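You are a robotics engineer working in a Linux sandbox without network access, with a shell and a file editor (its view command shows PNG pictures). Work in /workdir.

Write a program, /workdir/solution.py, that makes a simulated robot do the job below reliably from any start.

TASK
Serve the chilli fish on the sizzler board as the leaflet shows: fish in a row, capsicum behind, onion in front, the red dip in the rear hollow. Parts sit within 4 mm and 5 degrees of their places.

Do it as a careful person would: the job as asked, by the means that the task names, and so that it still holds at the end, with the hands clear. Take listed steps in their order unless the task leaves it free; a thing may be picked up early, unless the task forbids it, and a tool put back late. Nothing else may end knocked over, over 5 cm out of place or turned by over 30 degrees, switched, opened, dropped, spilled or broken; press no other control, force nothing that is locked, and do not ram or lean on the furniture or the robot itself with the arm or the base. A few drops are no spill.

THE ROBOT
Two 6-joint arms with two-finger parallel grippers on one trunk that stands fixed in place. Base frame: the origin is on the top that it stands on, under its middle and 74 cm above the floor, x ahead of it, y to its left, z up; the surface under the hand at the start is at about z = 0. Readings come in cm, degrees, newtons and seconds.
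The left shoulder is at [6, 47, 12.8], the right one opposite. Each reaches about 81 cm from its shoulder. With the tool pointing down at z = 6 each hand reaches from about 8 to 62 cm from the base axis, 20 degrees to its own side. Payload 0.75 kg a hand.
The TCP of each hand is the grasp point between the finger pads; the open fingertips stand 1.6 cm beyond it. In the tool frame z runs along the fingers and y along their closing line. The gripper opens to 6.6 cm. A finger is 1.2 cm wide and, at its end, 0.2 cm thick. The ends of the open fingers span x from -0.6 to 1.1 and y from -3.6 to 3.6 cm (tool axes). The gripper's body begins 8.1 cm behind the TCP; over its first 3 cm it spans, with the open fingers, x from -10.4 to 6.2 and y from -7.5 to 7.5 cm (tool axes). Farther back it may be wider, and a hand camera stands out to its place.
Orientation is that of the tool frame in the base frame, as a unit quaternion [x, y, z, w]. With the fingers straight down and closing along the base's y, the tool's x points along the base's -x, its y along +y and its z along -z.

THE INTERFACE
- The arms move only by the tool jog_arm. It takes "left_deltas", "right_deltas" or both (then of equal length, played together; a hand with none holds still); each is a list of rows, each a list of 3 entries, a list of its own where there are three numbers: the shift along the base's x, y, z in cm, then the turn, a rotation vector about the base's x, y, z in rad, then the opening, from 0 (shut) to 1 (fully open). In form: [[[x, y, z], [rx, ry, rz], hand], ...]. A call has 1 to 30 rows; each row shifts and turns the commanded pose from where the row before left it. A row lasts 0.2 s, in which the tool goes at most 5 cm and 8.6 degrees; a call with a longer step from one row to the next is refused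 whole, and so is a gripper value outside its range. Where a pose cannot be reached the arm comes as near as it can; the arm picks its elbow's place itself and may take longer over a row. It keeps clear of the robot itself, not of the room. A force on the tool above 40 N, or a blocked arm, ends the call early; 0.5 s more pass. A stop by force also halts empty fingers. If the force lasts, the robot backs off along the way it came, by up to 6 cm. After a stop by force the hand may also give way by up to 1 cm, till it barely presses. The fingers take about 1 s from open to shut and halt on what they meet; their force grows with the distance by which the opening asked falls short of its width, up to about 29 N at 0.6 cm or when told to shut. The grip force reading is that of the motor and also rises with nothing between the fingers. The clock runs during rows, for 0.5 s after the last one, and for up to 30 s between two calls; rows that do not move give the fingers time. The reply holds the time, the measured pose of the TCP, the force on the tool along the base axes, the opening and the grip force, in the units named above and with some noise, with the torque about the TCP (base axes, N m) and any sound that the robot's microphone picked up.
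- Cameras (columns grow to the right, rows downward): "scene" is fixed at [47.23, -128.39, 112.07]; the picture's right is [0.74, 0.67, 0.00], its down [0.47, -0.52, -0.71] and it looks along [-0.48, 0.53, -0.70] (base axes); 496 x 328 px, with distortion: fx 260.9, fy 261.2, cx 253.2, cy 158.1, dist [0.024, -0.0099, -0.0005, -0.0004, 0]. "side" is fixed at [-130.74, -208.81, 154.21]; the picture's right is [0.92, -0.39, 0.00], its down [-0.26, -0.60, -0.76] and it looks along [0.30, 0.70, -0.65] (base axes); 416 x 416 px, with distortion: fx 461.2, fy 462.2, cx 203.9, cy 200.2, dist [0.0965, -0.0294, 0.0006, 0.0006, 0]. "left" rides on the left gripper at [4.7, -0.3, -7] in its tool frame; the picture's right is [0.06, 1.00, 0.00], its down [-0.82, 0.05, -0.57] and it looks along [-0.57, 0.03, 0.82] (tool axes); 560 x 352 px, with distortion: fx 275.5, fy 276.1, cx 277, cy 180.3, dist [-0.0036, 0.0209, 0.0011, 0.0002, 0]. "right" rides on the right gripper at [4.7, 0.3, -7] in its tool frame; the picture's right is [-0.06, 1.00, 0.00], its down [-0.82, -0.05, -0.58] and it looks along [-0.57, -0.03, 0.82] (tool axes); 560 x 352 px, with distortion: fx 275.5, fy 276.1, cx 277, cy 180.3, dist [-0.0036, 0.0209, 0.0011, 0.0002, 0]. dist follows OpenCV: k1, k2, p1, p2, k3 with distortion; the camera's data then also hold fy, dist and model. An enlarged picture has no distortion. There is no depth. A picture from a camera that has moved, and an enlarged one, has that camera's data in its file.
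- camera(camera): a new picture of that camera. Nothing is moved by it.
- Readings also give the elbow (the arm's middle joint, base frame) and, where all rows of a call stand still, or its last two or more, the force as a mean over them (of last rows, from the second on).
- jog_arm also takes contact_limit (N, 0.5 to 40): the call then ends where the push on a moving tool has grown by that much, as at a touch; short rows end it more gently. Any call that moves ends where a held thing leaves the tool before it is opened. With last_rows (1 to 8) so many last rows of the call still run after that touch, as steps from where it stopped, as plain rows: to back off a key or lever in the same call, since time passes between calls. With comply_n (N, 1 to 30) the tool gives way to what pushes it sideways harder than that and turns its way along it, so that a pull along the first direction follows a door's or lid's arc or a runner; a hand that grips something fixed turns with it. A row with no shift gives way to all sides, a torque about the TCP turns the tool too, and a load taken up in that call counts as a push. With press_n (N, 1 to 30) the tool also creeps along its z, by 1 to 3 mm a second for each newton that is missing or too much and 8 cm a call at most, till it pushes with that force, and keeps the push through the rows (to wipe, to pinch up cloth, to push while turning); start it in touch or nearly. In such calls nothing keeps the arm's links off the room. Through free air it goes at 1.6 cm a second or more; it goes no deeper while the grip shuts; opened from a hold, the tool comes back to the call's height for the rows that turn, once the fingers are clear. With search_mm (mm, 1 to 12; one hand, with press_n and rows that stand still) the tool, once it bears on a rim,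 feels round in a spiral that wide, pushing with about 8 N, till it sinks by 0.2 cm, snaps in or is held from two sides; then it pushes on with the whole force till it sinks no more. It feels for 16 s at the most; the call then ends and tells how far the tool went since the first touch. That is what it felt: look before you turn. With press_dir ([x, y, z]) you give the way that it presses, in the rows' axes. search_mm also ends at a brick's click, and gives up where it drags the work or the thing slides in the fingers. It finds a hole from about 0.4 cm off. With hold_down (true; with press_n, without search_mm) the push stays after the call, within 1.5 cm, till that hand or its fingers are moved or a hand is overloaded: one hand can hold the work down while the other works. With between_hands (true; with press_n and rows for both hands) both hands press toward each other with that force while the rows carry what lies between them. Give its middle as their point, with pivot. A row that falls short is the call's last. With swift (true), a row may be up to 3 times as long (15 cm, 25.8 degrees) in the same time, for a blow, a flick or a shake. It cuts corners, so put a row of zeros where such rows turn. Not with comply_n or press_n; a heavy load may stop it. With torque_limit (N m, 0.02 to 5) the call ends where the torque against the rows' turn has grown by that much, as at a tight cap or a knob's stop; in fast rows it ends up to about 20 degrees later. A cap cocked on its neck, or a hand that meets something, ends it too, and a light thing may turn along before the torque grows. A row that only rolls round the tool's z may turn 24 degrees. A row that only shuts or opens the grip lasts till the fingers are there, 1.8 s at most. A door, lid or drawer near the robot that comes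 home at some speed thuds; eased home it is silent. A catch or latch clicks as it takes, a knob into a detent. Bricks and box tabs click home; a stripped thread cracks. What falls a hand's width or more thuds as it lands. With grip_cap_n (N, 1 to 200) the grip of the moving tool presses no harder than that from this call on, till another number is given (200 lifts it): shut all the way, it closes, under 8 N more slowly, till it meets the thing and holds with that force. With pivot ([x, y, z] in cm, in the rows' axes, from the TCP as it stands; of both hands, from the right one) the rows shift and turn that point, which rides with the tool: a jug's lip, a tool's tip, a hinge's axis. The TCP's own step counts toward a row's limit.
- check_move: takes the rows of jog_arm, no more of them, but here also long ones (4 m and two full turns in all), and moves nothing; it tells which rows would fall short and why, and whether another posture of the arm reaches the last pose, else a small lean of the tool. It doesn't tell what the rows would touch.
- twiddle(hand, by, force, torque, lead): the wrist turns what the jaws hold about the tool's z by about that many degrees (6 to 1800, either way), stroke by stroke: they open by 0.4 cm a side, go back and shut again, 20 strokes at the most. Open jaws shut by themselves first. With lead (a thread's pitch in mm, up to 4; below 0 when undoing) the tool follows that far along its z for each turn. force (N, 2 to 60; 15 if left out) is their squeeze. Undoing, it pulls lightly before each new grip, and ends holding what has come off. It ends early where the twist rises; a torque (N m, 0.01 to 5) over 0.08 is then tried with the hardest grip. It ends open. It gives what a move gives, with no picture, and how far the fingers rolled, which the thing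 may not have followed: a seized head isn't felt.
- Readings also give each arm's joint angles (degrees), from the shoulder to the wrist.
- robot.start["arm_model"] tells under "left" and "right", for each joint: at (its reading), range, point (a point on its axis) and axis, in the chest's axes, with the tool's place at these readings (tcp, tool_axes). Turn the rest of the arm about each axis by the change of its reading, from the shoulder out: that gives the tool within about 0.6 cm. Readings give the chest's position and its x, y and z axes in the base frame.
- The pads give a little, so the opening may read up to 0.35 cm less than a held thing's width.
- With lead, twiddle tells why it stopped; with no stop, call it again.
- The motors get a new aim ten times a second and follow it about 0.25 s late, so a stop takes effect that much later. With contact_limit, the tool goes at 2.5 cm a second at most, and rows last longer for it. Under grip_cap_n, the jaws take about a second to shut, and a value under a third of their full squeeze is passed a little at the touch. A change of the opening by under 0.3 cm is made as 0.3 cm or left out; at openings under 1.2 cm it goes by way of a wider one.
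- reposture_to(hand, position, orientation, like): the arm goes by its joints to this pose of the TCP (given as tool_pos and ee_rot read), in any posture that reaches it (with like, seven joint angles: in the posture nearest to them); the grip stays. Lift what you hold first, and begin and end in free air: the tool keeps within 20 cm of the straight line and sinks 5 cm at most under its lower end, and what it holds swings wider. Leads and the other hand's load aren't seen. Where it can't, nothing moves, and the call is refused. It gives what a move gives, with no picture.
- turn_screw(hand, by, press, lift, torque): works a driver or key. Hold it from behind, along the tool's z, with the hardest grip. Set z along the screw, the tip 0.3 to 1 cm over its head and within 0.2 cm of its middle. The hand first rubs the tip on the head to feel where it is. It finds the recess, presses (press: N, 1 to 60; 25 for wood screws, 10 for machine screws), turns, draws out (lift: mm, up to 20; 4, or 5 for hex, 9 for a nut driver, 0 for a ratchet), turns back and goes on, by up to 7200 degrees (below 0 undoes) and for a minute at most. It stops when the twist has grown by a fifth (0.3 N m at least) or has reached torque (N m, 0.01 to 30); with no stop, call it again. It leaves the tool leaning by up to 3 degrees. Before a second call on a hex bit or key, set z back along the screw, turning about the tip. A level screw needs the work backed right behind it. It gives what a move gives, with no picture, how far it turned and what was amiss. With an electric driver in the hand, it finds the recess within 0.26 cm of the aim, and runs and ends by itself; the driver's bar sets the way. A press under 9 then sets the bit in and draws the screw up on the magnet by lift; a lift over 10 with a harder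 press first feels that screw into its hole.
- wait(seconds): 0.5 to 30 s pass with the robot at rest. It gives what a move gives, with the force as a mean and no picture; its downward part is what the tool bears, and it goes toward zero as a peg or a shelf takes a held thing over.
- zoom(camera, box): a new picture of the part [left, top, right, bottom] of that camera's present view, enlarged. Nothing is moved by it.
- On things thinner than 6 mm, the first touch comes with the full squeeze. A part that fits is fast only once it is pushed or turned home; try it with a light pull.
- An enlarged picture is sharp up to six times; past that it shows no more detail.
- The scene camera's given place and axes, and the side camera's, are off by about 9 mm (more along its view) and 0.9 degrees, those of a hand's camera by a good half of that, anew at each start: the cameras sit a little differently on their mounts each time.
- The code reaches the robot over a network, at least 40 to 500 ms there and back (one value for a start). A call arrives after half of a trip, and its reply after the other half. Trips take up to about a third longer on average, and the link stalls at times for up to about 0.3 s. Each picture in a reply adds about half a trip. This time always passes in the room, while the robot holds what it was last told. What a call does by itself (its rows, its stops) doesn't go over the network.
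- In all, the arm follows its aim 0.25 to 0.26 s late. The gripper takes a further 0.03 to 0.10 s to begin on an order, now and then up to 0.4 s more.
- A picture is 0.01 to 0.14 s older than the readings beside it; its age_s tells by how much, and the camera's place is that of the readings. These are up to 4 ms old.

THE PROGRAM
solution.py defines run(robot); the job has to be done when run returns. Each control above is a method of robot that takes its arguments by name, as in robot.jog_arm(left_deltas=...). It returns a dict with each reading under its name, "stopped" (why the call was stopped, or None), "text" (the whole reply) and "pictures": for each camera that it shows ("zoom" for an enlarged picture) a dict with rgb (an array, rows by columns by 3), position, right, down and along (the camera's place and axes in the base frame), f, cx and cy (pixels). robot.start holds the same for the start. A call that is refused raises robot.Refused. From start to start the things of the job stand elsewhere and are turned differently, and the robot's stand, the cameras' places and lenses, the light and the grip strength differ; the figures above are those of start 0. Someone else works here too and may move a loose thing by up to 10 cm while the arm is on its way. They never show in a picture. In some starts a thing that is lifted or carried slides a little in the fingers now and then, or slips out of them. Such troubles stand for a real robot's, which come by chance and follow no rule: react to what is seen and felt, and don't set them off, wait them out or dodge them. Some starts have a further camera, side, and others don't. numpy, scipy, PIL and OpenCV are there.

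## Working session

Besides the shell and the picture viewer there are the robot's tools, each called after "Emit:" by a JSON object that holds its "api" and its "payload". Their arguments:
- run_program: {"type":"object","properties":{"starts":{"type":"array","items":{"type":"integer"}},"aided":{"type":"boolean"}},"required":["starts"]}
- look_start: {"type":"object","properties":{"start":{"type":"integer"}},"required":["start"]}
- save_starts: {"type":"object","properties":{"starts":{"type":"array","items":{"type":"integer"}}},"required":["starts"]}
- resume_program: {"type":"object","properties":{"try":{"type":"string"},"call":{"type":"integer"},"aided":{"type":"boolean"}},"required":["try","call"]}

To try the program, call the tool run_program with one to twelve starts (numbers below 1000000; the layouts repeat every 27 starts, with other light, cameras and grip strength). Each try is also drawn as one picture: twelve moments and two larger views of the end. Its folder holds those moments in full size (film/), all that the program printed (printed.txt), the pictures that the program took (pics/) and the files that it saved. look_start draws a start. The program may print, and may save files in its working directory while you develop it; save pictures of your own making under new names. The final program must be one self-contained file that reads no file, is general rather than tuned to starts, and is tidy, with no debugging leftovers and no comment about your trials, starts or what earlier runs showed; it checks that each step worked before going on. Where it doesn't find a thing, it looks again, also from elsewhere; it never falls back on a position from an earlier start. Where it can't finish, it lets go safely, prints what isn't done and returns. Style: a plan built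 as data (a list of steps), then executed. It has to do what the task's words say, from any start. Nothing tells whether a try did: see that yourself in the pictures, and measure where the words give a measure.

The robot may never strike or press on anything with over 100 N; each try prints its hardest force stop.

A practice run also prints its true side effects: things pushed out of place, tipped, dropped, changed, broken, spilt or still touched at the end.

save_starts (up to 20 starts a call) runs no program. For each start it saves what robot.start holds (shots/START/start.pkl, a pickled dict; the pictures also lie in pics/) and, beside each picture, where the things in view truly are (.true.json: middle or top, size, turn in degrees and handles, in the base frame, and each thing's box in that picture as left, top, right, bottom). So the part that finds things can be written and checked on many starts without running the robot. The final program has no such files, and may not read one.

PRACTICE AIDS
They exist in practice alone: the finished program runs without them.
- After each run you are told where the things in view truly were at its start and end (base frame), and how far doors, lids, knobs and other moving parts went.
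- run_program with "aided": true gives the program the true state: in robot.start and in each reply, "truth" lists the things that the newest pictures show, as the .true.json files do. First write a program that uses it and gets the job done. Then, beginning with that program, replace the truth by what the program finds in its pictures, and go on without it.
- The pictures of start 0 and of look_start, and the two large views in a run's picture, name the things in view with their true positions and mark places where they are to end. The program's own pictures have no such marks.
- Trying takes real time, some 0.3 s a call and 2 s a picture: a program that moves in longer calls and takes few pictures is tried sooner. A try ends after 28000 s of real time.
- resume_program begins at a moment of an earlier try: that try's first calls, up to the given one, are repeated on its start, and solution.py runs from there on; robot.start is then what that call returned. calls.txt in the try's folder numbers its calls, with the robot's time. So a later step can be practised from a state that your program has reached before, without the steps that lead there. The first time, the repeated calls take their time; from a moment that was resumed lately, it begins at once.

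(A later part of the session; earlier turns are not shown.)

Emit:
{"api": "run_program", "payload": {"starts": [1116,1117,1118,1119,1120,1121,1122,1123,1124,1125,1126,1127]}}

```text
start 1116: the program ran to its end; ended at 1738 s after 842 calls; force stops 0; side effects: none; picture: runs/035_start1116/film.png
truly, at the start (base frame, cm): wooden sizzler board middle [35.2, 3.7, 1.0], turned -84.0 degrees; black sizzler dish middle [38.6, 45.0, 1.4], turned -11.0 degrees; glazed chilli fish piece middle [38.8, -37.2, 1.6], turned 37.0 degrees; glazed chilli fish piece middle [27.2, -29.7, 1.6], turned 15.0 degrees; glazed chilli fish piece middle [27.8, -21.0, 1.6], turned 15.0 degrees; glazed chilli fish piece middle [34.3, -23.5, 1.6], turned 10.0 degrees; glazed chilli fish piece middle [34.5, -30.0, 1.6], turned -5.0 degrees; capsicum chunk middle [42.3, -21.2, 1.3], turned 125.0 degrees; capsicum chunk middle [30.8, -36.4, 1.3], turned -91.0 degrees; red onion chunk middle [42.4, -29.9, 1.3], turned 134.0 degrees; red onion chunk middle [47.5, -29.5, 1.3], turned -100.0 degrees; glass of chilli dip middle [46.0, 31.8, 2.1], turned -101.0 degrees; glass of soy dip middle [37.2, 33.6, 2.1], turned -101.0 degrees; black handled serving spoon middle [47.7, -43.6, 0.7], turned 179.0 degrees; white food tray middle [37.5, -30.5, 0.7], turned -90.0 degrees; sizzler leaflet middle [62.2, 4.0, 13.3], turned -90.0 degrees
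truly, at the end (base frame, cm): wooden sizzler board middle [35.2, 3.7, 1.0], turned -85.0 degrees; black sizzler dish middle [37.4, 8.4, 2.4], turned -85.0 degrees; glazed chilli fish piece middle [38.1, 0.5, 3.1], turned 3.0 degrees; glazed chilli fish piece middle [37.8, 4.5, 3.1], turned 4.0 degrees; glazed chilli fish piece middle [36.9, 12.4, 3.1], turned 4.0 degrees; glazed chilli fish piece middle [36.7, 16.4, 3.1], turned 4.0 degrees; glazed chilli fish piece middle [37.5, 8.4, 3.1], turned 5.0 degrees; capsicum chunk middle [41.1, 13.3, 2.8], turned -85.0 degrees; capsicum chunk middle [42.0, 4.4, 2.8], turned -86.0 degrees; red onion chunk middle [32.9, 12.4, 2.8], turned -85.0 degrees; red onion chunk middle [33.9, 3.6, 2.8], turned -86.0 degrees; glass of chilli dip middle [43.4, -9.5, 3.1], turned 70.0 degrees; glass of soy dip middle [36.3, -10.2, 3.1], turned 39.0 degrees; lime half middle [29.7, -10.9, 2.5], turned -139.0 degrees; black handled serving spoon middle [27.1, 7.5, 2.1], turned -85.0 degrees; grey serving tray middle [37.9, 41.5, 0.7], turned -101.0 degrees

start 1117: the program ran to its end; ended at 2002 s after 1056 calls; force stops 0; side effects: none; picture: runs/035_start1117/film.png
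truly, at the start (base frame, cm): wooden sizzler board middle [34.1, 13.7, 1.0], turned -85.0 degrees; black sizzler dish middle [38.6, 52.3, 1.4], turned 0.0 degrees; glazed chilli fish piece middle [26.5, -12.7, 1.6], turned -11.0 degrees; glazed chilli fish piece middle [26.6, -19.1, 1.6], turned 14.0 degrees; glazed chilli fish piece middle [33.8, -13.0, 1.6], turned 9.0 degrees; glazed chilli fish piece middle [33.8, -21.7, 1.6], turned -97.0 degrees; capsicum chunk middle [40.5, -12.6, 1.3], turned -76.0 degrees; capsicum chunk middle [40.6, -21.8, 1.3], turned -125.0 degrees; red onion chunk middle [47.0, -12.8, 1.3], turned -76.0 degrees; red onion chunk middle [47.3, -21.2, 1.3], turned -126.0 degrees; glass of chilli dip middle [48.3, 40.8, 2.1], turned -90.0 degrees; glass of soy dip middle [39.3, 40.8, 2.1], turned -90.0 degrees; lime half middle [30.0, 40.9, 1.5], turned -90.0 degrees; black handled serving spoon middle [41.2, -28.0, 1.1], turned 179.0 degrees; white food tray middle [36.9, -20.1, 0.7], turned -91.0 degrees; sizzler leaflet middle [64.2, 9.4, 13.3], turned -90.0 degrees
truly, at the end (base frame, cm): wooden sizzler board middle [34.6, 13.8, 1.0], turned -85.0 degrees; black sizzler dish middle [36.9, 18.6, 2.4], turned -85.0 degrees; glazed chilli fish piece middle [36.1, 26.6, 3.1], turned 4.0 degrees; glazed chilli fish piece middle [36.7, 18.6, 3.1], turned 5.0 degrees; glazed chilli fish piece middle [37.4, 10.6, 3.1], turned 3.0 degrees; glazed chilli fish piece middle [36.4, 22.7, 3.1], turned 3.0 degrees; glazed chilli fish piece middle [37.3, 14.5, 3.1], turned 3.0 degrees; capsicum chunk middle [40.6, 23.4, 2.8], turned -86.0 degrees; capsicum chunk middle [41.2, 14.4, 2.8], turned -87.0 degrees; red onion chunk middle [32.4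, 22.7, 2.8], turned -86.0 degrees; red onion chunk middle [33.0, 13.8, 2.8], turned -86.0 degrees; glass of chilli dip middle [42.6, 0.5, 3.1], turned -77.0 degrees; glass of soy dip middle [35.5, -0.1, 3.1], turned -144.0 degrees; lime half middle [28.7, -0.7, 2.5], turned 61.0 degrees; black handled serving spoon middle [26.5, 17.9, 2.1], turned -85.0 degrees; yellow napkin middle [36.1, -46.0, 0.6], its own corners [[28.7, -45.8, 0.1], [18.4, -55.4, 0.2], [37.1, -39.7, 0.2], [55.5, -39.3, 0.9]], 54% lying open

start 1118: the program ran to its end; ended at 1503 s after 854 calls; force stops 0; side effects: none; picture: runs/035_start1118/film.png
truly, at the start (base frame, cm): wooden sizzler board middle [35.4, 7.9, 1.0], turned -96.0 degrees; black sizzler dish middle [36.5, 48.3, 1.4], turned 7.0 degrees; glazed chilli fish piece middle [31.4, -17.1, 1.6], turned -167.0 degrees; glazed chilli fish piece middle [27.2, -24.7, 1.6], turned 15.0 degrees; glazed chilli fish piece middle [27.0, -31.3, 1.6], turned -20.0 degrees; glazed chilli fish piece middle [38.7, -16.4, 1.6], turned 127.0 degrees; glazed chilli fish piece middle [34.7, -26.6, 1.6], turned 94.0 degrees; capsicum chunk middle [45.0, -39.1, 0.9], turned -163.0 degrees; capsicum chunk middle [41.0, -24.5, 1.3], turned -100.0 degrees; red onion chunk middle [47.5, -18.0, 1.3], turned -75.0 degrees; red onion chunk middle [47.5, -24.5, 1.3], turned -100.0 degrees; glass of chilli dip middle [47.7, 38.2, 2.1], turned -83.0 degrees; glass of soy dip middle [38.8, 37.0, 2.1], turned -83.0 degrees; lime half middle [29.5, 35.9, 1.5], turned -83.0 degrees; black handled serving spoon middle [42.0, -33.3, 1.1], turned -180.0 degrees; white food tray middle [37.5, -25.5, 0.7], turned -90.0 degrees
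truly, at the end (base frame, cm): wooden sizzler board middle [35.4, 7.8, 1.0], turned -96.0 degrees; black sizzler dish middle [38.5, 12.0, 2.4], turned -96.0 degrees; glazed chilli fish piece middle [39.2, 20.0, 3.1], turned -6.0 degrees; glazed chilli fish piece middle [38.9, 16.0, 3.1], turned -6.0 degrees; glazed chilli fish piece middle [37.6, 3.9, 3.1], turned -7.0 degrees; glazed chilli fish piece middle [38.5, 11.9, 3.1], turned -6.0 degrees; glazed chilli fish piece middle [38.1, 8.0, 3.1], turned -6.0 degrees; capsicum chunk middle [42.0, 7.0, 2.8], turned -96.0 degrees; red onion chunk middle [33.9, 7.9, 2.8], turned -96.0 degrees; glass of chilli dip middle [40.6, -6.7, 3.1], turned -152.0 degrees; glass of soy dip middle [33.6, -6.0, 3.1], turned 47.0 degrees; lime half middle [27.0, -5.4, 2.5], turned 64.0 degrees; black handled serving spoon middle [28.2, 13.3, 2.1], turned -96.0 degrees; grey serving tray middle [37.0, 44.8, 0.7], turned -83.0 degrees; yellow napkin middle [36.1, -51.0, 0.6], its own corners [[28.6, -50.8, 0.1], [18.4, -60.4, 0.2], [37.1, -44.8, 0.2], [55.5, -44.3, 0.9]], 54% lying open; white food tray middle [37.5, -25.5, 0.7], turned -90.0 degrees

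start 1119: the program ran to its end; ended at 1718 s after 985 calls; force stops 0; side effects: none; picture: runs/035_start1119/film.png
truly, at the start (base frame, cm): wooden sizzler board middle [35.8, 9.0, 1.0], turned -87.0 degrees; black sizzler dish middle [39.7, 49.1, 1.4], turned -4.0 degrees; glazed chilli fish piece middle [26.6, -19.4, 1.6], turned -11.0 degrees; glazed chilli fish piece middle [26.8, -25.9, 1.6], turned 14.0 degrees; glazed chilli fish piece middle [26.8, -36.1, 1.6], turned 143.0 degrees; glazed chilli fish piece middle [33.9, -19.7, 1.6], turned 9.0 degrees; glazed chilli fish piece middle [34.1, -26.2, 1.6], turned -6.0 degrees; capsicum chunk middle [40.6, -19.3, 1.3], turned -76.0 degrees; capsicum chunk middle [40.6, -25.8, 1.3], turned -101.0 degrees; red onion chunk middle [49.7, -19.4, 1.3], turned -9.0 degrees; red onion chunk middle [46.5, -29.1, 1.3], turned 54.0 degrees; glass of chilli dip middle [48.6, 36.9, 2.1], turned -94.0 degrees; glass of soy dip middle [39.7, 37.5, 2.1], turned -94.0 degrees; black handled serving spoon middle [41.5, -34.6, 1.1], turned 179.0 degrees; white food tray middle [37.1, -26.8, 0.7], turned -91.0 degrees; sizzler leaflet middle [61.9, 8.6, 13.3], turned -92.0 degrees
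truly, at the end (base frame, cm): wooden sizzler board middle [35.8, 9.0, 1.0], turned -87.0 degrees; black sizzler dish middle [38.2, 13.5, 2.4], turned -87.0 degrees; glazed chilli fish piece middle [38.4, 9.5, 3.1], turned 3.0 degrees; glazed chilli fish piece middle [38.8, 5.4, 3.1], turned 3.0 degrees; capsicum chunk middle [42.6, 9.4, 2.8], turned -86.0 degrees; red onion chunk middle [34.4, 8.9, 2.8], turned -87.0 degrees; glass of chilli dip middle [43.5, -4.5, 3.1], turned 17.0 degrees; glass of soy dip middle [36.4, -5.0, 3.1], turned -23.0 degrees; lime half middle [29.5, -5.4, 2.5], turned 58.0 degrees; black handled serving spoon middle [27.8, 13.2, 2.1], turned -86.0 degrees; yellow napkin middle [36.1, -51.0, 0.6], its own corners [[28.6, -50.8, 0.1], [18.4, -60.4, 0.2], [37.1, -44.8, 0.2], [55.5, -44.3, 0.9]], 54% lying open; grey serving tray middle [39.4, 45.5, 0.7], turned -94.0 degrees; white food tray middle [37.1, -26.8, 0.7], turned -91.0 degrees

start 1120: the program ran to its end; ended at 1404 s after 739 calls; force stops 0; side effects: none; picture: runs/035_start1120/film.png
truly, at the start (base frame, cm): wooden sizzler board middle [30.8, -2.3, 1.0], turned -84.0 degrees; black sizzler dish middle [32.6, 38.3, 1.4], turned -9.0 degrees; glazed chilli fish piece middle [22.0, -28.3, 1.6], turned -10.0 degrees; glazed chilli fish piece middle [22.2, -34.7, 1.6], turned 15.0 degrees; glazed chilli fish piece middle [22.0, -41.3, 1.6], turned -20.0 degrees; glazed chilli fish piece middle [29.3, -26.8, 1.6], turned -101.0 degrees; glazed chilli fish piece middle [29.5, -35.0, 1.6], turned -5.0 degrees; capsicum chunk middle [36.4, -26.6, 1.3], turned -138.0 degrees; capsicum chunk middle [35.5, -37.8, 1.3], turned 141.0 degrees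; red onion chunk middle [42.5, -28.0, 1.3], turned -75.0 degrees; red onion chunk middle [42.2, -37.2, 1.3], turned -86.0 degrees; glass of chilli dip middle [40.6, 25.4, 2.1], turned -99.0 degrees; glass of soy dip middle [31.7, 26.8, 2.1], turned -99.0 degrees; black handled serving spoon middle [37.0, -43.3, 1.1], turned -180.0 degrees; sizzler leaflet middle [58.5, -2.0, 13.3], turned -90.0 degrees; white food tray middle [32.5, -35.5, 0.7], turned -90.0 degrees
truly, at the end (base frame, cm): wooden sizzler board middle [30.8, -2.3, 1.0], turned -84.0 degrees; black sizzler dish middle [33.0, 2.4, 2.4], turned -84.0 degrees; glazed chilli fish piece middle [32.6, 6.6, 3.1], turned 6.0 degrees; glazed chilli fish piece middle [33.1, 2.5, 3.1], turned 5.0 degrees; glazed chilli fish piece middle [33.8, -5.6, 3.1], turned 6.0 degrees; glazed chilli fish piece middle [33.5, -1.6, 3.1], turned 4.0 degrees; glazed chilli fish piece middle [32.0, 10.7, 3.1], turned 5.0 degrees; capsicum chunk middle [36.5, 7.5, 2.8], turned -84.0 degrees; capsicum chunk middle [37.5, -1.5, 2.8], turned -85.0 degrees; red onion chunk middle [28.5, 6.5, 2.8], turned -85.0 degrees; red onion chunk middle [29.4, -2.5, 2.8], turned -85.0 degrees; glass of chilli dip middle [39.2, -15.2, 3.1], turned 160.0 degrees; glass of soy dip middle [32.0, -16.2, 3.1], turned -178.0 degrees; lime half middle [25.3, -16.7, 2.5], turned -42.0 degrees; black handled serving spoon middle [22.6, 1.6, 2.1], turned -84.0 degrees; white food tray middle [32.5, -35.5, 0.7], turned -90.0 degrees

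start 1121: the program ran to its end; ended at 1478 s after 851 calls; force stops 0; side effects: none; picture: runs/035_start1121/film.png
truly, at the start (base frame, cm): wooden sizzler board middle [35.5, 8.8, 1.0], turned -88.0 degrees; black sizzler dish middle [37.5, 45.1, 1.4], turned 0.0 degrees; glazed chilli fish piece middle [27.2, -20.4, 1.6], turned -7.0 degrees; glazed chilli fish piece middle [27.7, -26.8, 1.6], turned 18.0 degrees; glazed chilli fish piece middle [27.9, -33.4, 1.6], turned -17.0 degrees; glazed chilli fish piece middle [34.5, -20.3, 1.6], turned 13.0 degrees; glazed chilli fish piece middle [35.0, -26.7, 1.6], turned -2.0 degrees; capsicum chunk middle [41.0, -20.6, 1.3], turned -85.0 degrees; capsicum chunk middle [41.5, -25.9, 1.3], turned -97.0 degrees; red onion chunk middle [49.7, -19.6, 1.3], turned -113.0 degrees; red onion chunk middle [48.0, -25.6, 1.3], turned -97.0 degrees; glass of chilli dip middle [47.3, 33.6, 2.1], turned -90.0 degrees; glass of soy dip middle [38.3, 33.6, 2.1], turned -90.0 degrees; lime half middle [29.0, 33.6, 1.5], turned -90.0 degrees; black handled serving spoon middle [42.9, -34.7, 1.1], turned -177.0 degrees; white food tray middle [38.1, -27.1, 0.7], turned -87.0 degrees
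truly, at the end (base frame, cm): wooden sizzler board middle [35.6, 8.8, 1.0], turned -88.0 degrees; black sizzler dish middle [38.0, 13.3, 2.4], turned -89.0 degrees; glazed chilli fish piece middle [38.0, 9.2, 3.1], turned 1.0 degrees; glazed chilli fish piece middle [38.2, 5.1, 3.1], turned 0.0 degrees; glazed chilli fish piece middle [37.8, 21.5, 3.1], turned 1.0 degrees; glazed chilli fish piece middle [38.0, 13.3, 3.1], turned 2.0 degrees; capsicum chunk middle [42.0, 9.0, 2.8], turned -89.0 degrees; red onion chunk middle [34.0, 8.7, 2.8], turned -89.0 degrees; glass of chilli dip middle [42.6, -4.9, 3.1], turned 35.0 degrees; glass of soy dip middle [35.8, -5.1, 3.1], turned -41.0 degrees; lime half middle [28.9, -5.2, 2.5], turned -126.0 degrees; black handled serving spoon middle [27.8, 13.3, 2.1], turned -88.0 degrees; grey serving tray middle [37.5, 41.5, 0.7], turned -90.0 degrees; yellow napkin middle [36.1, -51.0, 0.6], its own corners [[28.7, -50.8, 0.1], [18.4, -60.4, 0.2], [37.1, -44.7, 0.2], [55.5, -44.3, 0.9]], 54% lying open; white food tray middle [38.0, -27.2, 0.7], turned -87.0 degrees

start 1122: the program ran to its end; ended at 2131 s after 1022 calls; force stops 0; side effects: none; picture: runs/035_start1122/film.png
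truly, at the start (base frame, cm): wooden sizzler board middle [35.6, 13.5, 1.0], turned -91.0 degrees; black sizzler dish middle [38.1, 54.9, 1.4], turned -3.0 degrees; glazed chilli fish piece middle [27.2, -16.0, 1.6], turned -12.0 degrees; glazed chilli fish piece middle [27.2, -22.4, 1.6], turned 13.0 degrees; glazed chilli fish piece middle [26.9, -29.0, 1.6], turned -22.0 degrees; glazed chilli fish piece middle [34.5, -16.4, 1.6], turned 8.0 degrees; glazed chilli fish piece middle [35.7, -22.2, 1.6], turned -106.0 degrees; capsicum chunk middle [40.2, -13.5, 1.3], turned -108.0 degrees; capsicum chunk middle [41.0, -22.6, 1.3], turned -102.0 degrees; red onion chunk middle [47.7, -16.3, 1.3], turned -77.0 degrees; red onion chunk middle [47.5, -22.8, 1.3], turned -102.0 degrees; glass of chilli dip middle [47.3, 42.9, 2.1], turned -93.0 degrees; glass of soy dip middle [38.3, 43.4, 2.1], turned -93.0 degrees; black handled serving spoon middle [41.8, -31.4, 1.1], turned 178.0 degrees; white food tray middle [37.5, -23.5, 0.7], turned -92.0 degrees; sizzler leaflet middle [62.7, 14.6, 13.3], turned -92.0 degrees
truly, at the end (base frame, cm): wooden sizzler board middle [35.6, 13.5, 1.0], turned -91.0 degrees; black sizzler dish middle [38.5, 17.8, 2.4], turned -91.0 degrees; glazed chilli fish piece middle [38.3, 13.6, 3.1], turned -2.0 degrees; glazed chilli fish piece middle [38.3, 9.6, 3.1], turned -2.0 degrees; glazed chilli fish piece middle [38.4, 17.8, 3.1], turned -2.0 degrees; red onion chunk middle [34.6, 22.3, 2.8], turned -92.0 degrees; red onion chunk middle [34.4, 13.5, 2.8], turned -91.0 degrees; glass of chilli dip middle [42.2, -0.6, 3.1], turned 59.0 degrees; glass of soy dip middle [35.3, -0.3, 3.1], turned -6.0 degrees; lime half middle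 [28.3, -0.3, 2.5], turned 49.0 degrees; black handled serving spoon middle [28.0, 18.5, 2.1], turned -91.0 degrees; yellow napkin middle [36.1, -46.0, 0.6], its own corners [[28.7, -45.8, 0.1], [18.4, -55.4, 0.2], [37.1, -39.7, 0.2], [55.5, -39.3, 0.9]], 54% lying open; grey serving tray middle [37.9, 51.3, 0.7], turned -93.0 degrees; white food tray middle [37.5, -23.5, 0.7], turned -91.0 degrees

start 1123: the program ran to its end; ended at 1273 s after 737 calls; force stops 0; side effects: none; picture: runs/035_start1123/film.png
truly, at the start (base frame, cm): wooden sizzler board middle [33.8, 3.0, 1.0], turned -97.0 degrees; black sizzler dish middle [37.5, 40.1, 1.4], turned 0.0 degrees; glazed chilli fish piece middle [26.7, -21.3, 1.6], turned 93.0 degrees; glazed chilli fish piece middle [26.5, -28.9, 1.6], turned 20.0 degrees; glazed chilli fish piece middle [27.0, -36.3, 1.6], turned -20.0 degrees; glazed chilli fish piece middle [38.9, -21.4, 1.6], turned -52.0 degrees; glazed chilli fish piece middle [34.5, -30.0, 1.6], turned -5.0 degrees; capsicum chunk middle [46.6, -20.8, 1.3], turned 121.0 degrees; capsicum chunk middle [41.0, -29.5, 1.3], turned -100.0 degrees; red onion chunk middle [46.1, -28.6, 1.3], turned 107.0 degrees; red onion chunk middle [45.8, -44.1, 0.9], turned -22.0 degrees; glass of chilli dip middle [47.3, 28.6, 2.1], turned -90.0 degrees; glass of soy dip middle [38.3, 28.6, 2.1], turned -90.0 degrees; lime half middle [29.0, 28.6, 1.5], turned -90.0 degrees; black handled serving spoon middle [42.0, -38.3, 1.1], turned -180.0 degrees; sizzler leaflet middle [63.5, 3.0, 13.3], turned -90.0 degrees
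truly, at the end (base frame, cm): wooden sizzler board middle [33.8, 3.0, 1.0], turned -97.0 degrees; black sizzler dish middle [36.9, 7.1, 2.4], turned -97.0 degrees; glazed chilli fish piece middle [35.8, -0.9, 3.1], turned -8.0 degrees; glazed chilli fish piece middle [36.8, 7.1, 3.1], turned -7.0 degrees; glazed chilli fish piece middle [36.3, 3.1, 3.1], turned -7.0 degrees; capsicum chunk middle [40.4, 2.2, 2.8], turned -98.0 degrees; red onion chunk middle [32.4, 3.3, 2.8], turned -97.0 degrees; glass of chilli dip middle [38.7, -11.5, 3.1], turned 174.0 degrees; glass of soy dip middle [31.8, -10.5, 3.1], turned -26.0 degrees; lime half middle [25.2, -9.9, 2.5], turned -3.0 degrees; black handled serving spoon middle [26.6, 8.7, 2.1], turned -97.0 degrees; grey serving tray middle [37.5, 36.5, 0.7], turned -90.0 degrees; white food tray middle [37.6, -30.3, 0.7], turned -90.0 degrees; yellow napkin middle [36.1, -56.0, 0.6], its own corners [[28.6, -55.8, 0.1], [18.4, -65.4, 0.2], [37.1, -49.8, 0.2], [55.5, -49.3, 0.9]], 54% lying open

start 1124: the program ran to its end; ended at 2032 s after 1147 calls; force stops 0; side effects: none; picture: runs/035_start1124/film.png
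truly, at the start (base frame, cm): wooden sizzler board middle [35.3, 8.0, 1.0], turned -82.0 degrees; black sizzler dish middle [37.2, 48.5, 1.4], turned 6.0 degrees; glazed chilli fish piece middle [27.5, -20.8, 1.6], turned -7.0 degrees; glazed chilli fish piece middle [28.0, -27.2, 1.6], turned 18.0 degrees; glazed chilli fish piece middle [28.5, -36.5, 1.6], turned -72.0 degrees; glazed chilli fish piece middle [34.3, -18.7, 1.6], turned 114.0 degrees; glazed chilli fish piece middle [35.4, -27.1, 1.6], turned -2.0 degrees; capsicum chunk middle [41.4, -17.1, 1.3], turned -1.0 degrees; capsicum chunk middle [41.8, -26.3, 1.3], turned -97.0 degrees; red onion chunk middle [47.4, -17.5, 1.3], turned -74.0 degrees; red onion chunk middle [48.3, -26.0, 1.3], turned -97.0 degrees; glass of chilli dip middle [48.2, 38.2, 2.1], turned -84.0 degrees; glass of soy dip middle [39.3, 37.1, 2.1], turned -84.0 degrees; lime half middle [30.0, 36.1, 1.5], turned -84.0 degrees; black handled serving spoon middle [43.3, -35.0, 1.1], turned -177.0 degrees; white food tray middle [38.4, -27.5, 0.7], turned -87.0 degrees
truly, at the end (base frame, cm): wooden sizzler board middle [35.7, 8.0, 1.0], turned -83.0 degrees; black sizzler dish middle [37.9, 12.8, 2.4], turned -83.0 degrees; glazed chilli fish piece middle [36.8, 20.7, 3.1], turned 7.0 degrees; glazed chilli fish piece middle [37.9, 12.8, 3.1], turned 7.0 degrees; glazed chilli fish piece middle [38.9, 4.7, 3.1], turned 5.0 degrees; glazed chilli fish piece middle [38.3, 8.9, 3.1], turned 6.0 degrees; glazed chilli fish piece middle [37.3, 16.7, 3.1], turned 6.0 degrees; capsicum chunk middle [42.4, 8.9, 2.8], turned -83.0 degrees; capsicum chunk middle [41.2, 17.7, 2.8], turned -83.0 degrees; red onion chunk middle [33.3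, 16.7, 2.8], turned -83.0 degrees; red onion chunk middle [34.4, 7.8, 2.8], turned -83.0 degrees; glass of chilli dip middle [44.3, -4.9, 3.1], turned 42.0 degrees; glass of soy dip middle [37.3, -5.7, 3.1], turned 1.0 degrees; lime half middle [30.5, -6.7, 2.5], turned 53.0 degrees; black handled serving spoon middle [27.5, 12.0, 2.1], turned -83.0 degrees; grey serving tray middle [37.6, 44.9, 0.7], turned -84.0 degrees

start 1125: the program ran to its end; ended at 1865 s after 1028 calls; force stops 0; side effects: none; picture: runs/035_start1125/film.png
truly, at the start (base frame, cm): wooden sizzler board middle [35.1, 7.4, 1.0], turned -88.0 degrees; black sizzler dish middle [38.0, 47.3, 1.4], turned 0.0 degrees; glazed chilli fish piece middle [27.0, -18.3, 1.6], turned -10.0 degrees; glazed chilli fish piece middle [36.7, -39.1, 1.2], turned -178.0 degrees; glazed chilli fish piece middle [30.3, -39.3, 1.2], turned -168.0 degrees; glazed chilli fish piece middle [34.3, -18.5, 1.6], turned 10.0 degrees; glazed chilli fish piece middle [34.5, -25.0, 1.6], turned -5.0 degrees; capsicum chunk middle [42.9, -27.1, 1.3], turned 12.0 degrees; capsicum chunk middle [26.3, -33.0, 1.3], turned -86.0 degrees; red onion chunk middle [47.5, -18.0, 1.3], turned -75.0 degrees; red onion chunk middle [49.6, -27.5, 1.3], turned 10.0 degrees; glass of chilli dip middle [47.9, 35.8, 2.1], turned -90.0 degrees; glass of soy dip middle [38.9, 35.8, 2.1], turned -90.0 degrees; lime half middle [29.6, 35.8, 1.5], turned -90.0 degrees; black handled serving spoon middle [42.0, -33.3, 1.1], turned -180.0 degrees; white food tray middle [37.5, -25.5, 0.7], turned -90.0 degrees
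truly, at the end (base frame, cm): wooden sizzler board middle [35.6, 7.3, 1.0], turned -89.0 degrees; black sizzler dish middle [38.2, 11.8, 2.4], turned -88.0 degrees; glazed chilli fish piece middle [38.1, 15.7, 3.1], turned 0.0 degrees; glazed chilli fish piece middle [38.4, 3.5, 3.1], turned 1.0 degrees; glazed chilli fish piece middle [38.3, 7.8, 3.1], turned 1.0 degrees; glazed chilli fish piece middle [37.9, 19.9, 3.1], turned 2.0 degrees; glazed chilli fish piece middle [38.3, 11.8, 3.1], turned 0.0 degrees; capsicum chunk middle [42.2, 16.4, 2.8], turned -87.0 degrees; capsicum chunk middle [42.2, 7.6, 2.8], turned -89.0 degrees; red onion chunk middle [33.9, 16.3, 2.8], turned -89.0 degrees; red onion chunk middle [34.2, 7.1, 2.8], turned -89.0 degrees; glass of chilli dip middle [42.9, -6.4, 3.1], turned 43.0 degrees; glass of soy dip middle [35.9, -6.6, 3.1], turned 13.0 degrees; lime half middle [28.9, -6.9, 2.5], turned 64.0 degrees; black handled serving spoon middle [27.9, 11.9, 2.1], turned -89.0 degrees; grey serving tray middle [38.1, 43.7, 0.7], turned -90.0 degrees

start 1126: the program ran to its end; ended at 1433 s after 806 calls; force stops 0; side effects: none; picture: runs/035_start1126/film.png
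truly, at the start (base frame, cm): wooden sizzler board middle [34.8, 3.5, 1.0], turned -88.0 degrees; black sizzler dish middle [37.5, 40.1, 1.4], turned 0.0 degrees; glazed chilli fish piece middle [26.8, -20.6, 1.6], turned -54.0 degrees; glazed chilli fish piece middle [41.5, -22.9, 1.6], turned -63.0 degrees; glazed chilli fish piece middle [26.9, -35.4, 1.6], turned -19.0 degrees; glazed chilli fish piece middle [49.8, -29.6, 1.6], turned 107.0 degrees; glazed chilli fish piece middle [33.8, -30.4, 1.6], turned -31.0 degrees; capsicum chunk middle [36.2, -44.2, 0.9], turned 0.0 degrees; capsicum chunk middle [28.1, -44.2, 0.9], turned -7.0 degrees; red onion chunk middle [48.1, -20.6, 1.3], turned 41.0 degrees; red onion chunk middle [40.3, -29.5, 1.3], turned -168.0 degrees; glass of chilli dip middle [47.3, 28.6, 2.1], turned -90.0 degrees; glass of soy dip middle [38.3, 28.6, 2.1], turned -90.0 degrees; lime half middle [29.0, 28.6, 1.5], turned -90.0 degrees; black handled serving spoon middle [42.0, -37.2, 1.1], turned -179.0 degrees; white food tray middle [37.4, -29.5, 0.7], turned -89.0 degrees
truly, at the end (base frame, cm): wooden sizzler board middle [34.8, 3.5, 1.0], turned -88.0 degrees; black sizzler dish middle [37.3, 8.2, 2.4], turned -88.0 degrees; glazed chilli fish piece middle [37.0, 16.3, 3.1], turned 0.0 degrees; glazed chilli fish piece middle [37.4, 8.1, 3.1], turned 2.0 degrees; glazed chilli fish piece middle [37.4, 4.0, 3.1], turned 1.0 degrees; glazed chilli fish piece middle [37.2, 12.2, 3.1], turned 2.0 degrees; capsicum chunk middle [41.2, 12.8, 2.8], turned -88.0 degrees; capsicum chunk middle [41.3, 3.9, 2.8], turned -89.0 degrees; red onion chunk middle [33.2, 3.6, 2.8], turned -88.0 degrees; red onion chunk middle [32.9, 12.3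, 2.8], turned -89.0 degrees; glass of chilli dip middle [42.1, -10.1, 3.1], turned 60.0 degrees; glass of soy dip middle [35.0, -10.2, 3.1], turned -14.0 degrees; lime half middle [28.3, -10.7, 2.5], turned 23.0 degrees; black handled serving spoon middle [26.8, 7.9, 2.1], turned -88.0 degrees; grey serving tray middle [37.5, 36.5, 0.7], turned -90.0 degrees; white food tray middle [37.4, -29.5, 0.7], turned -89.0 degrees

start 1127: the program ran to its end; ended at 1359 s after 802 calls; force stops 0; side effects: none; picture: runs/035_start1127/film.png
truly, at the start (base frame, cm): wooden sizzler board middle [29.3, -0.5, 1.0], turned -91.0 degrees; black sizzler dish middle [32.0, 35.8, 1.4], turned 2.0 degrees; glazed chilli fish piece middle [22.3, -32.4, 1.6], turned -12.0 degrees; glazed chilli fish piece middle [22.2, -38.8, 1.6], turned 13.0 degrees; glazed chilli fish piece middle [21.8, -45.3, 1.6], turned -22.0 degrees; glazed chilli fish piece middle [29.7, -34.0, 1.6], turned -170.0 degrees; glazed chilli fish piece middle [29.5, -39.4, 1.6], turned -7.0 degrees; capsicum chunk middle [36.3, -32.6, 1.3], turned -77.0 degrees; capsicum chunk middle [36.0, -39.1, 1.3], turned -102.0 degrees; red onion chunk middle [43.3, -31.6, 1.3], turned -160.0 degrees; red onion chunk middle [43.4, -41.2, 1.3], turned -74.0 degrees; glass of chilli dip middle [42.2, 24.6, 2.1], turned -88.0 degrees; glass of soy dip middle [33.2, 24.3, 2.1], turned -88.0 degrees; lime half middle [23.9, 24.0, 1.5], turned -88.0 degrees; black handled serving spoon middle [36.7, -48.0, 1.1], turned 178.0 degrees; white food tray middle [32.5, -40.0, 0.7], turned -92.0 degrees
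truly, at the end (base frame, cm): wooden sizzler board middle [29.3, -0.5, 1.0], turned -91.0 degrees; black sizzler dish middle [32.1, 4.0, 2.4], turned -91.0 degrees; glazed chilli fish piece middle [32.0, 3.9, 3.1], turned -2.0 degrees; glazed chilli fish piece middle [31.9, -0.2, 3.1], turned -2.0 degrees; glazed chilli fish piece middle [31.9, -4.0, 3.1], turned -1.0 degrees; glazed chilli fish piece middle [32.3, 12.3, 3.1], turned -2.0 degrees; glazed chilli fish piece middle [32.2, 8.1, 3.1], turned -2.0 degrees; capsicum chunk middle [36.1, 8.4, 2.8], turned -90.0 degrees; capsicum chunk middle [35.8, -0.5, 2.8], turned -91.0 degrees; red onion chunk middle [28.0, -0.4, 2.8], turned -91.0 degrees; red onion chunk middle [27.9, 8.4, 2.8], turned -91.0 degrees; glass of chilli dip middle [35.9, -14.4, 3.1], turned -150.0 degrees; glass of soy dip middle [28.9, -14.3, 3.1], turned 1.0 degrees; lime half middle [22.0, -14.3, 2.5], turned -14.0 degrees; black handled serving spoon middle [21.7, 4.2, 2.1], turned -91.0 degrees; white food tray middle [32.5, -40.0, 0.7], turned -92.0 degrees
```

```bash
cd /workdir && cmp solution.py dev/final_032.py && echo same && cat > dev/t035.txt <<'EOF'
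1116|35.2 3.7 -85|di 37.4 8.4 2.4 -85;fi 38.1 0.5 3.1 3;fi 37.8 4.5 3.1 4;fi 36.9 12.4 3.1 4;fi 36.7 16.4 3.1 4;fi 37.5 8.4 3.1 5;ca 41.1 13.3 2.8 -85;ca 42.0 4.4 2.8 -86;on 32.9 12.4 2.8 -85;on 33.9 3.6 2.8 -86;ch 43.4 -9.5 3.1 0;so 36.3 -10.2 3.1 0;li 29.7 -10.9 2.5 0;sp 27.1 7.5 2.1 -85
1117|34.6 13.8 -85|di 36.9 18.6 2.4 -85;fi 36.1 26.6 3.1 4;fi 36.7 18.6 3.1 5;fi 37.4 10.6 3.1 3;fi 36.4 22.7 3.1 3;fi 37.3 14.5 3.1 3;ca 40.6 23.4 2.8 -86;ca 41.2 14.4 2.8 -87;on 32.4 22.7 2.8 -86;on 33.0 13.8 2.8 -86;ch 42.6 0.5 3.1 0;so 35.5 -0.1 3.1 0;li 28.7 -0.7 2.5 0;sp 26.5 17.9 2.1 -85
1118|35.4 7.8 -96|di 38.5 12.0 2.4 -96;fi 39.2 20.0 3.1 -6;fi 38.9 16.0 3.1 -6;fi 37.6 3.9 3.1 -7;fi 38.5 11.9 3.1 -6;fi 38.1 8.0 3.1 -6;ca 42.0 7.0 2.8 -96;on 33.9 7.9 2.8 -96;ch 40.6 -6.7 3.1 0;so 33.6 -6.0 3.1 0;li 27.0 -5.4 2.5 0;sp 28.2 13.3 2.1 -96
1119|35.8 9.0 -87|di 38.2 13.5 2.4 -87;fi 38.4 9.5 3.1 3;fi 38.8 5.4 3.1 3;ca 42.6 9.4 2.8 -86;on 34.4 8.9 2.8 -87;ch 43.5 -4.5 3.1 0;so 36.4 -5.0 3.1 0;li 29.5 -5.4 2.5 0;sp 27.8 13.2 2.1 -86
1120|30.8 -2.3 -84|di 33.0 2.4 2.4 -84;fi 32.6 6.6 3.1 6;fi 33.1 2.5 3.1 5;fi 33.8 -5.6 3.1 6;fi 33.5 -1.6 3.1 4;fi 32.0 10.7 3.1 5;ca 36.5 7.5 2.8 -84;ca 37.5 -1.5 2.8 -85;on 28.5 6.5 2.8 -85;on 29.4 -2.5 2.8 -85;ch 39.2 -15.2 3.1 0;so 32.0 -16.2 3.1 0;li 25.3 -16.7 2.5 0;sp 22.6 1.6 2.1 -84
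1121|35.6 8.8 -88|di 38.0 13.3 2.4 -89;fi 38.0 9.2 3.1 1;fi 38.2 5.1 3.1 0;fi 37.8 21.5 3.1 1;fi 38.0 13.3 3.1 2;ca 42.0 9.0 2.8 -89;on 34.0 8.7 2.8 -89;ch 42.6 -4.9 3.1 0;so 35.8 -5.1 3.1 0;li 28.9 -5.2 2.5 0;sp 27.8 13.3 2.1 -88
1122|35.6 13.5 -91|di 38.5 17.8 2.4 -91;fi 38.3 13.6 3.1 -2;fi 38.3 9.6 3.1 -2;fi 38.4 17.8 3.1 -2;on 34.6 22.3 2.8 -92;on 34.4 13.5 2.8 -91;ch 42.2 -0.6 3.1 0;so 35.3 -0.3 3.1 0;li 28.3 -0.3 2.5 0;sp 28.0 18.5 2.1 -91
1123|33.8 3.0 -97|di 36.9 7.1 2.4 -97;fi 35.8 -0.9 3.1 -8;fi 36.8 7.1 3.1 -7;fi 36.3 3.1 3.1 -7;ca 40.4 2.2 2.8 -98;on 32.4 3.3 2.8 -97;ch 38.7 -11.5 3.1 0;so 31.8 -10.5 3.1 0;li 25.2 -9.9 2.5 0;sp 26.6 8.7 2.1 -97
1124|35.7 8.0 -83|di 37.9 12.8 2.4 -83;fi 36.8 20.7 3.1 7;fi 37.9 12.8 3.1 7;fi 38.9 4.7 3.1 5;fi 38.3 8.9 3.1 6;fi 37.3 16.7 3.1 6;ca 42.4 8.9 2.8 -83;ca 41.2 17.7 2.8 -83;on 33.3 16.7 2.8 -83;on 34.4 7.8 2.8 -83;ch 44.3 -4.9 3.1 0;so 37.3 -5.7 3.1 0;li 30.5 -6.7 2.5 0;sp 27.5 12.0 2.1 -83
1125|35.6 7.3 -89|di 38.2 11.8 2.4 -88;fi 38.1 15.7 3.1 0;fi 38.4 3.5 3.1 1;fi 38.3 7.8 3.1 1;fi 37.9 19.9 3.1 2;fi 38.3 11.8 3.1 0;ca 42.2 16.4 2.8 -87;ca 42.2 7.6 2.8 -89;on 33.9 16.3 2.8 -89;on 34.2 7.1 2.8 -89;ch 42.9 -6.4 3.1 0;so 35.9 -6.6 3.1 0;li 28.9 -6.9 2.5 0;sp 27.9 11.9 2.1 -89
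1126|34.8 3.5 -88|di 37.3 8.2 2.4 -88;fi 37.0 16.3 3.1 0;fi 37.4 8.1 3.1 2;fi 37.4 4.0 3.1 1;fi 37.2 12.2 3.1 2;ca 41.2 12.8 2.8 -88;ca 41.3 3.9 2.8 -89;on 33.2 3.6 2.8 -88;on 32.9 12.3 2.8 -89;ch 42.1 -10.1 3.1 0;so 35.0 -10.2 3.1 0;li 28.3 -10.7 2.5 0;sp 26.8 7.9 2.1 -88
1127|29.3 -0.5 -91|di 32.1 4.0 2.4 -91;fi 32.0 3.9 3.1 -2;fi 31.9 -0.2 3.1 -2;fi 31.9 -4.0 3.1 -1;fi 32.3 12.3 3.1 -2;fi 32.2 8.1 3.1 -2;ca 36.1 8.4 2.8 -90;ca 35.8 -0.5 2.8 -91;on 28.0 -0.4 2.8 -91;on 27.9 8.4 2.8 -91;ch 35.9 -14.4 3.1 0;so 28.9 -14.3 3.1 0;li 22.0 -14.3 2.5 0;sp 21.7 4.2 2.1 -91
EOF
python3 dev/chk.py < dev/t035.txt; wc -c runs/035_*/printed.txt | tail -1; python3 dev/hid.py dev/t035.txt 035
```

```text
same
1116 n=14 worst 0.36 cm 2 deg dz 0.0 : di 0.01/0, fi 0.27/2, fi 0.19/1, fi 0.17/1, fi 0.18/1, fi 0.10/0, ca 0.06/0, ca 0.18/1, on 0.14/0, on 0.20/1, ch 0.23/0, so 0.17/0, li 0.36/0, sp 0.31/0
1117 n=14 worst 0.28 cm 2 deg dz 0.0 : di 0.14/0, fi 0.19/1, fi 0.20/0, fi 0.28/2, fi 0.14/2, fi 0.16/2, ca 0.12/1, ca 0.19/2, on 0.10/1, on 0.21/1, ch 0.15/0, so 0.17/0, li 0.19/0, sp 0.09/0
1118 n=12 worst 0.22 cm 1 deg dz 0.0 : di 0.04/0, fi 0.22/0, fi 0.08/0, fi 0.07/1, fi 0.11/0, fi 0.10/0, ca 0.14/0, on 0.07/0, ch 0.14/0, so 0.19/0, li 0.21/0, sp 0.10/0
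1119 n=9 worst 0.25 cm 1 deg dz 0.0 : di 0.14/0, fi 0.10/0, fi 0.21/0, ca 0.19/1, on 0.12/0, ch 0.20/0, so 0.22/0, li 0.25/0, sp 0.19/1
1120 n=14 worst 0.23 cm 2 deg dz 0.0 : di 0.10/0, fi 0.14/0, fi 0.19/1, fi 0.17/0, fi 0.16/2, fi 0.20/1, ca 0.22/0, ca 0.15/1, on 0.13/1, on 0.10/1, ch 0.23/0, so 0.16/0, li 0.06/0, sp 0.08/0
1121 n=11 worst 0.31 cm 2 deg dz 0.0 : di 0.10/1, fi 0.21/1, fi 0.16/2, fi 0.09/1, fi 0.10/1, ca 0.30/1, on 0.11/1, ch 0.31/0, so 0.13/0, li 0.19/0, sp 0.16/0
1122 n=10 worst 0.41 cm 1 deg dz 0.0 : di 0.27/0, fi 0.27/1, fi 0.23/1, fi 0.20/1, on 0.41/1, on 0.30/0, ch 0.19/0, so 0.14/0, li 0.14/0, sp 0.13/0
1123 n=10 worst 0.21 cm 1 deg dz 0.0 : di 0.06/0, fi 0.17/1, fi 0.14/0, fi 0.13/0, ca 0.07/1, on 0.20/0, ch 0.17/0, so 0.21/0, li 0.06/0, sp 0.05/0
1124 n=14 worst 0.26 cm 2 deg dz 0.0 : di 0.17/0, fi 0.26/0, fi 0.17/0, fi 0.18/2, fi 0.20/1, fi 0.20/1, ca 0.14/0, ca 0.23/0, on 0.19/0, on 0.19/0, ch 0.17/0, so 0.12/0, li 0.16/0, sp 0.23/0
1125 n=14 worst 0.30 cm 2 deg dz 0.0 : di 0.09/1, fi 0.25/2, fi 0.20/1, fi 0.12/1, fi 0.16/1, fi 0.18/2, ca 0.07/2, ca 0.30/1, on 0.15/1, on 0.20/1, ch 0.26/0, so 0.28/0, li 0.29/0, sp 0.19/0
1126 n=13 worst 0.29 cm 2 deg dz 0.0 : di 0.13/0, fi 0.10/2, fi 0.16/0, fi 0.11/1, fi 0.11/0, ca 0.07/0, ca 0.26/1, on 0.18/0, on 0.29/1, ch 0.05/0, so 0.13/0, li 0.16/0, sp 0.13/0
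1127 n=14 worst 0.33 cm 1 deg dz 0.0 : di 0.13/0, fi 0.14/1, fi 0.16/1, fi 0.25/0, fi 0.23/1, fi 0.16/1, ca 0.18/1, ca 0.33/0, on 0.21/0, on 0.25/0, ch 0.05/0, so 0.04/0, li 0.14/0, sp 0.26/0
0 total
1118 capsicum at 42.87 15.93 yaw -96.1 views 4 spread 0.20 off by dish 0.21 by board 0.18, 0.1 deg
1118 onion at 34.93 16.72 yaw -94.8 views 5 spread 0.08 off by dish 0.18 by board 0.20, 1.2 deg
1119 fish at 37.70 21.63 yaw 4.6 views 1 spread 0.00 off by dish 0.10 by board 0.20, 1.6 deg
1119 fish at 37.83 17.51 yaw 3.6 views 1 spread 0.00 off by dish 0.18 by board 0.25, 0.6 deg
1119 fish at 38.20 13.43 yaw 4.0 views 5 spread 0.09 off by dish 0.07 by board 0.20, 1.0 deg
1119 capsicum at 42.02 18.25 yaw -86.5 views 1 spread 0.00 off by dish 0.06 by board 0.08, 0.5 deg
1119 onion at 33.99 17.62 yaw -86.3 views 2 spread 0.04 off by dish 0.20 by board 0.33, 0.7 deg
1121 fish at 37.95 17.30 yaw 1.6 views 5 spread 0.10 off by dish 0.11 by board 0.20, 0.6 deg
1121 capsicum at 41.96 17.66 yaw -89.0 views 4 spread 0.08 off by dish 0.22 by board 0.37, 1.0 deg
1121 onion at 33.97 17.69 yaw -88.6 views 4 spread 0.16 off by dish 0.15 by board 0.19, 0.6 deg
1122 fish at 38.73 25.74 yaw -1.7 views 8 spread 0.12 off by dish 0.27 by board 0.52, 0.7 deg
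1122 fish at 38.60 21.73 yaw -1.7 views 8 spread 0.16 off by dish 0.17 by board 0.41, 0.7 deg
1122 capsicum at 42.72 22.06 yaw -92.2 views 6 spread 0.13 off by dish 0.17 by board 0.42, 1.2 deg
1122 capsicum at 42.34 13.36 yaw -92.1 views 8 spread 0.11 off by dish 0.22 by board 0.05, 1.1 deg
1123 fish at 38.01 15.24 yaw -7.8 views 3 spread 0.03 off by dish 0.11 by board 0.10, 0.8 deg
1123 fish at 37.27 11.23 yaw -7.2 views 5 spread 0.08 off by dish 0.14 by board 0.16, 0.2 deg
1123 capsicum at 41.49 11.16 yaw -97.6 views 4 spread 0.09 off by dish 0.10 by board 0.07, 0.6 deg
1123 onion at 33.52 12.11 yaw -96.2 views 6 spread 0.08 off by dish 0.15 by board 0.11, 0.8 deg
1126 fish at 37.44 0.05 yaw 0.3 views 2 spread 0.04 off by dish 0.15 by board 0.17, 1.7 deg
```

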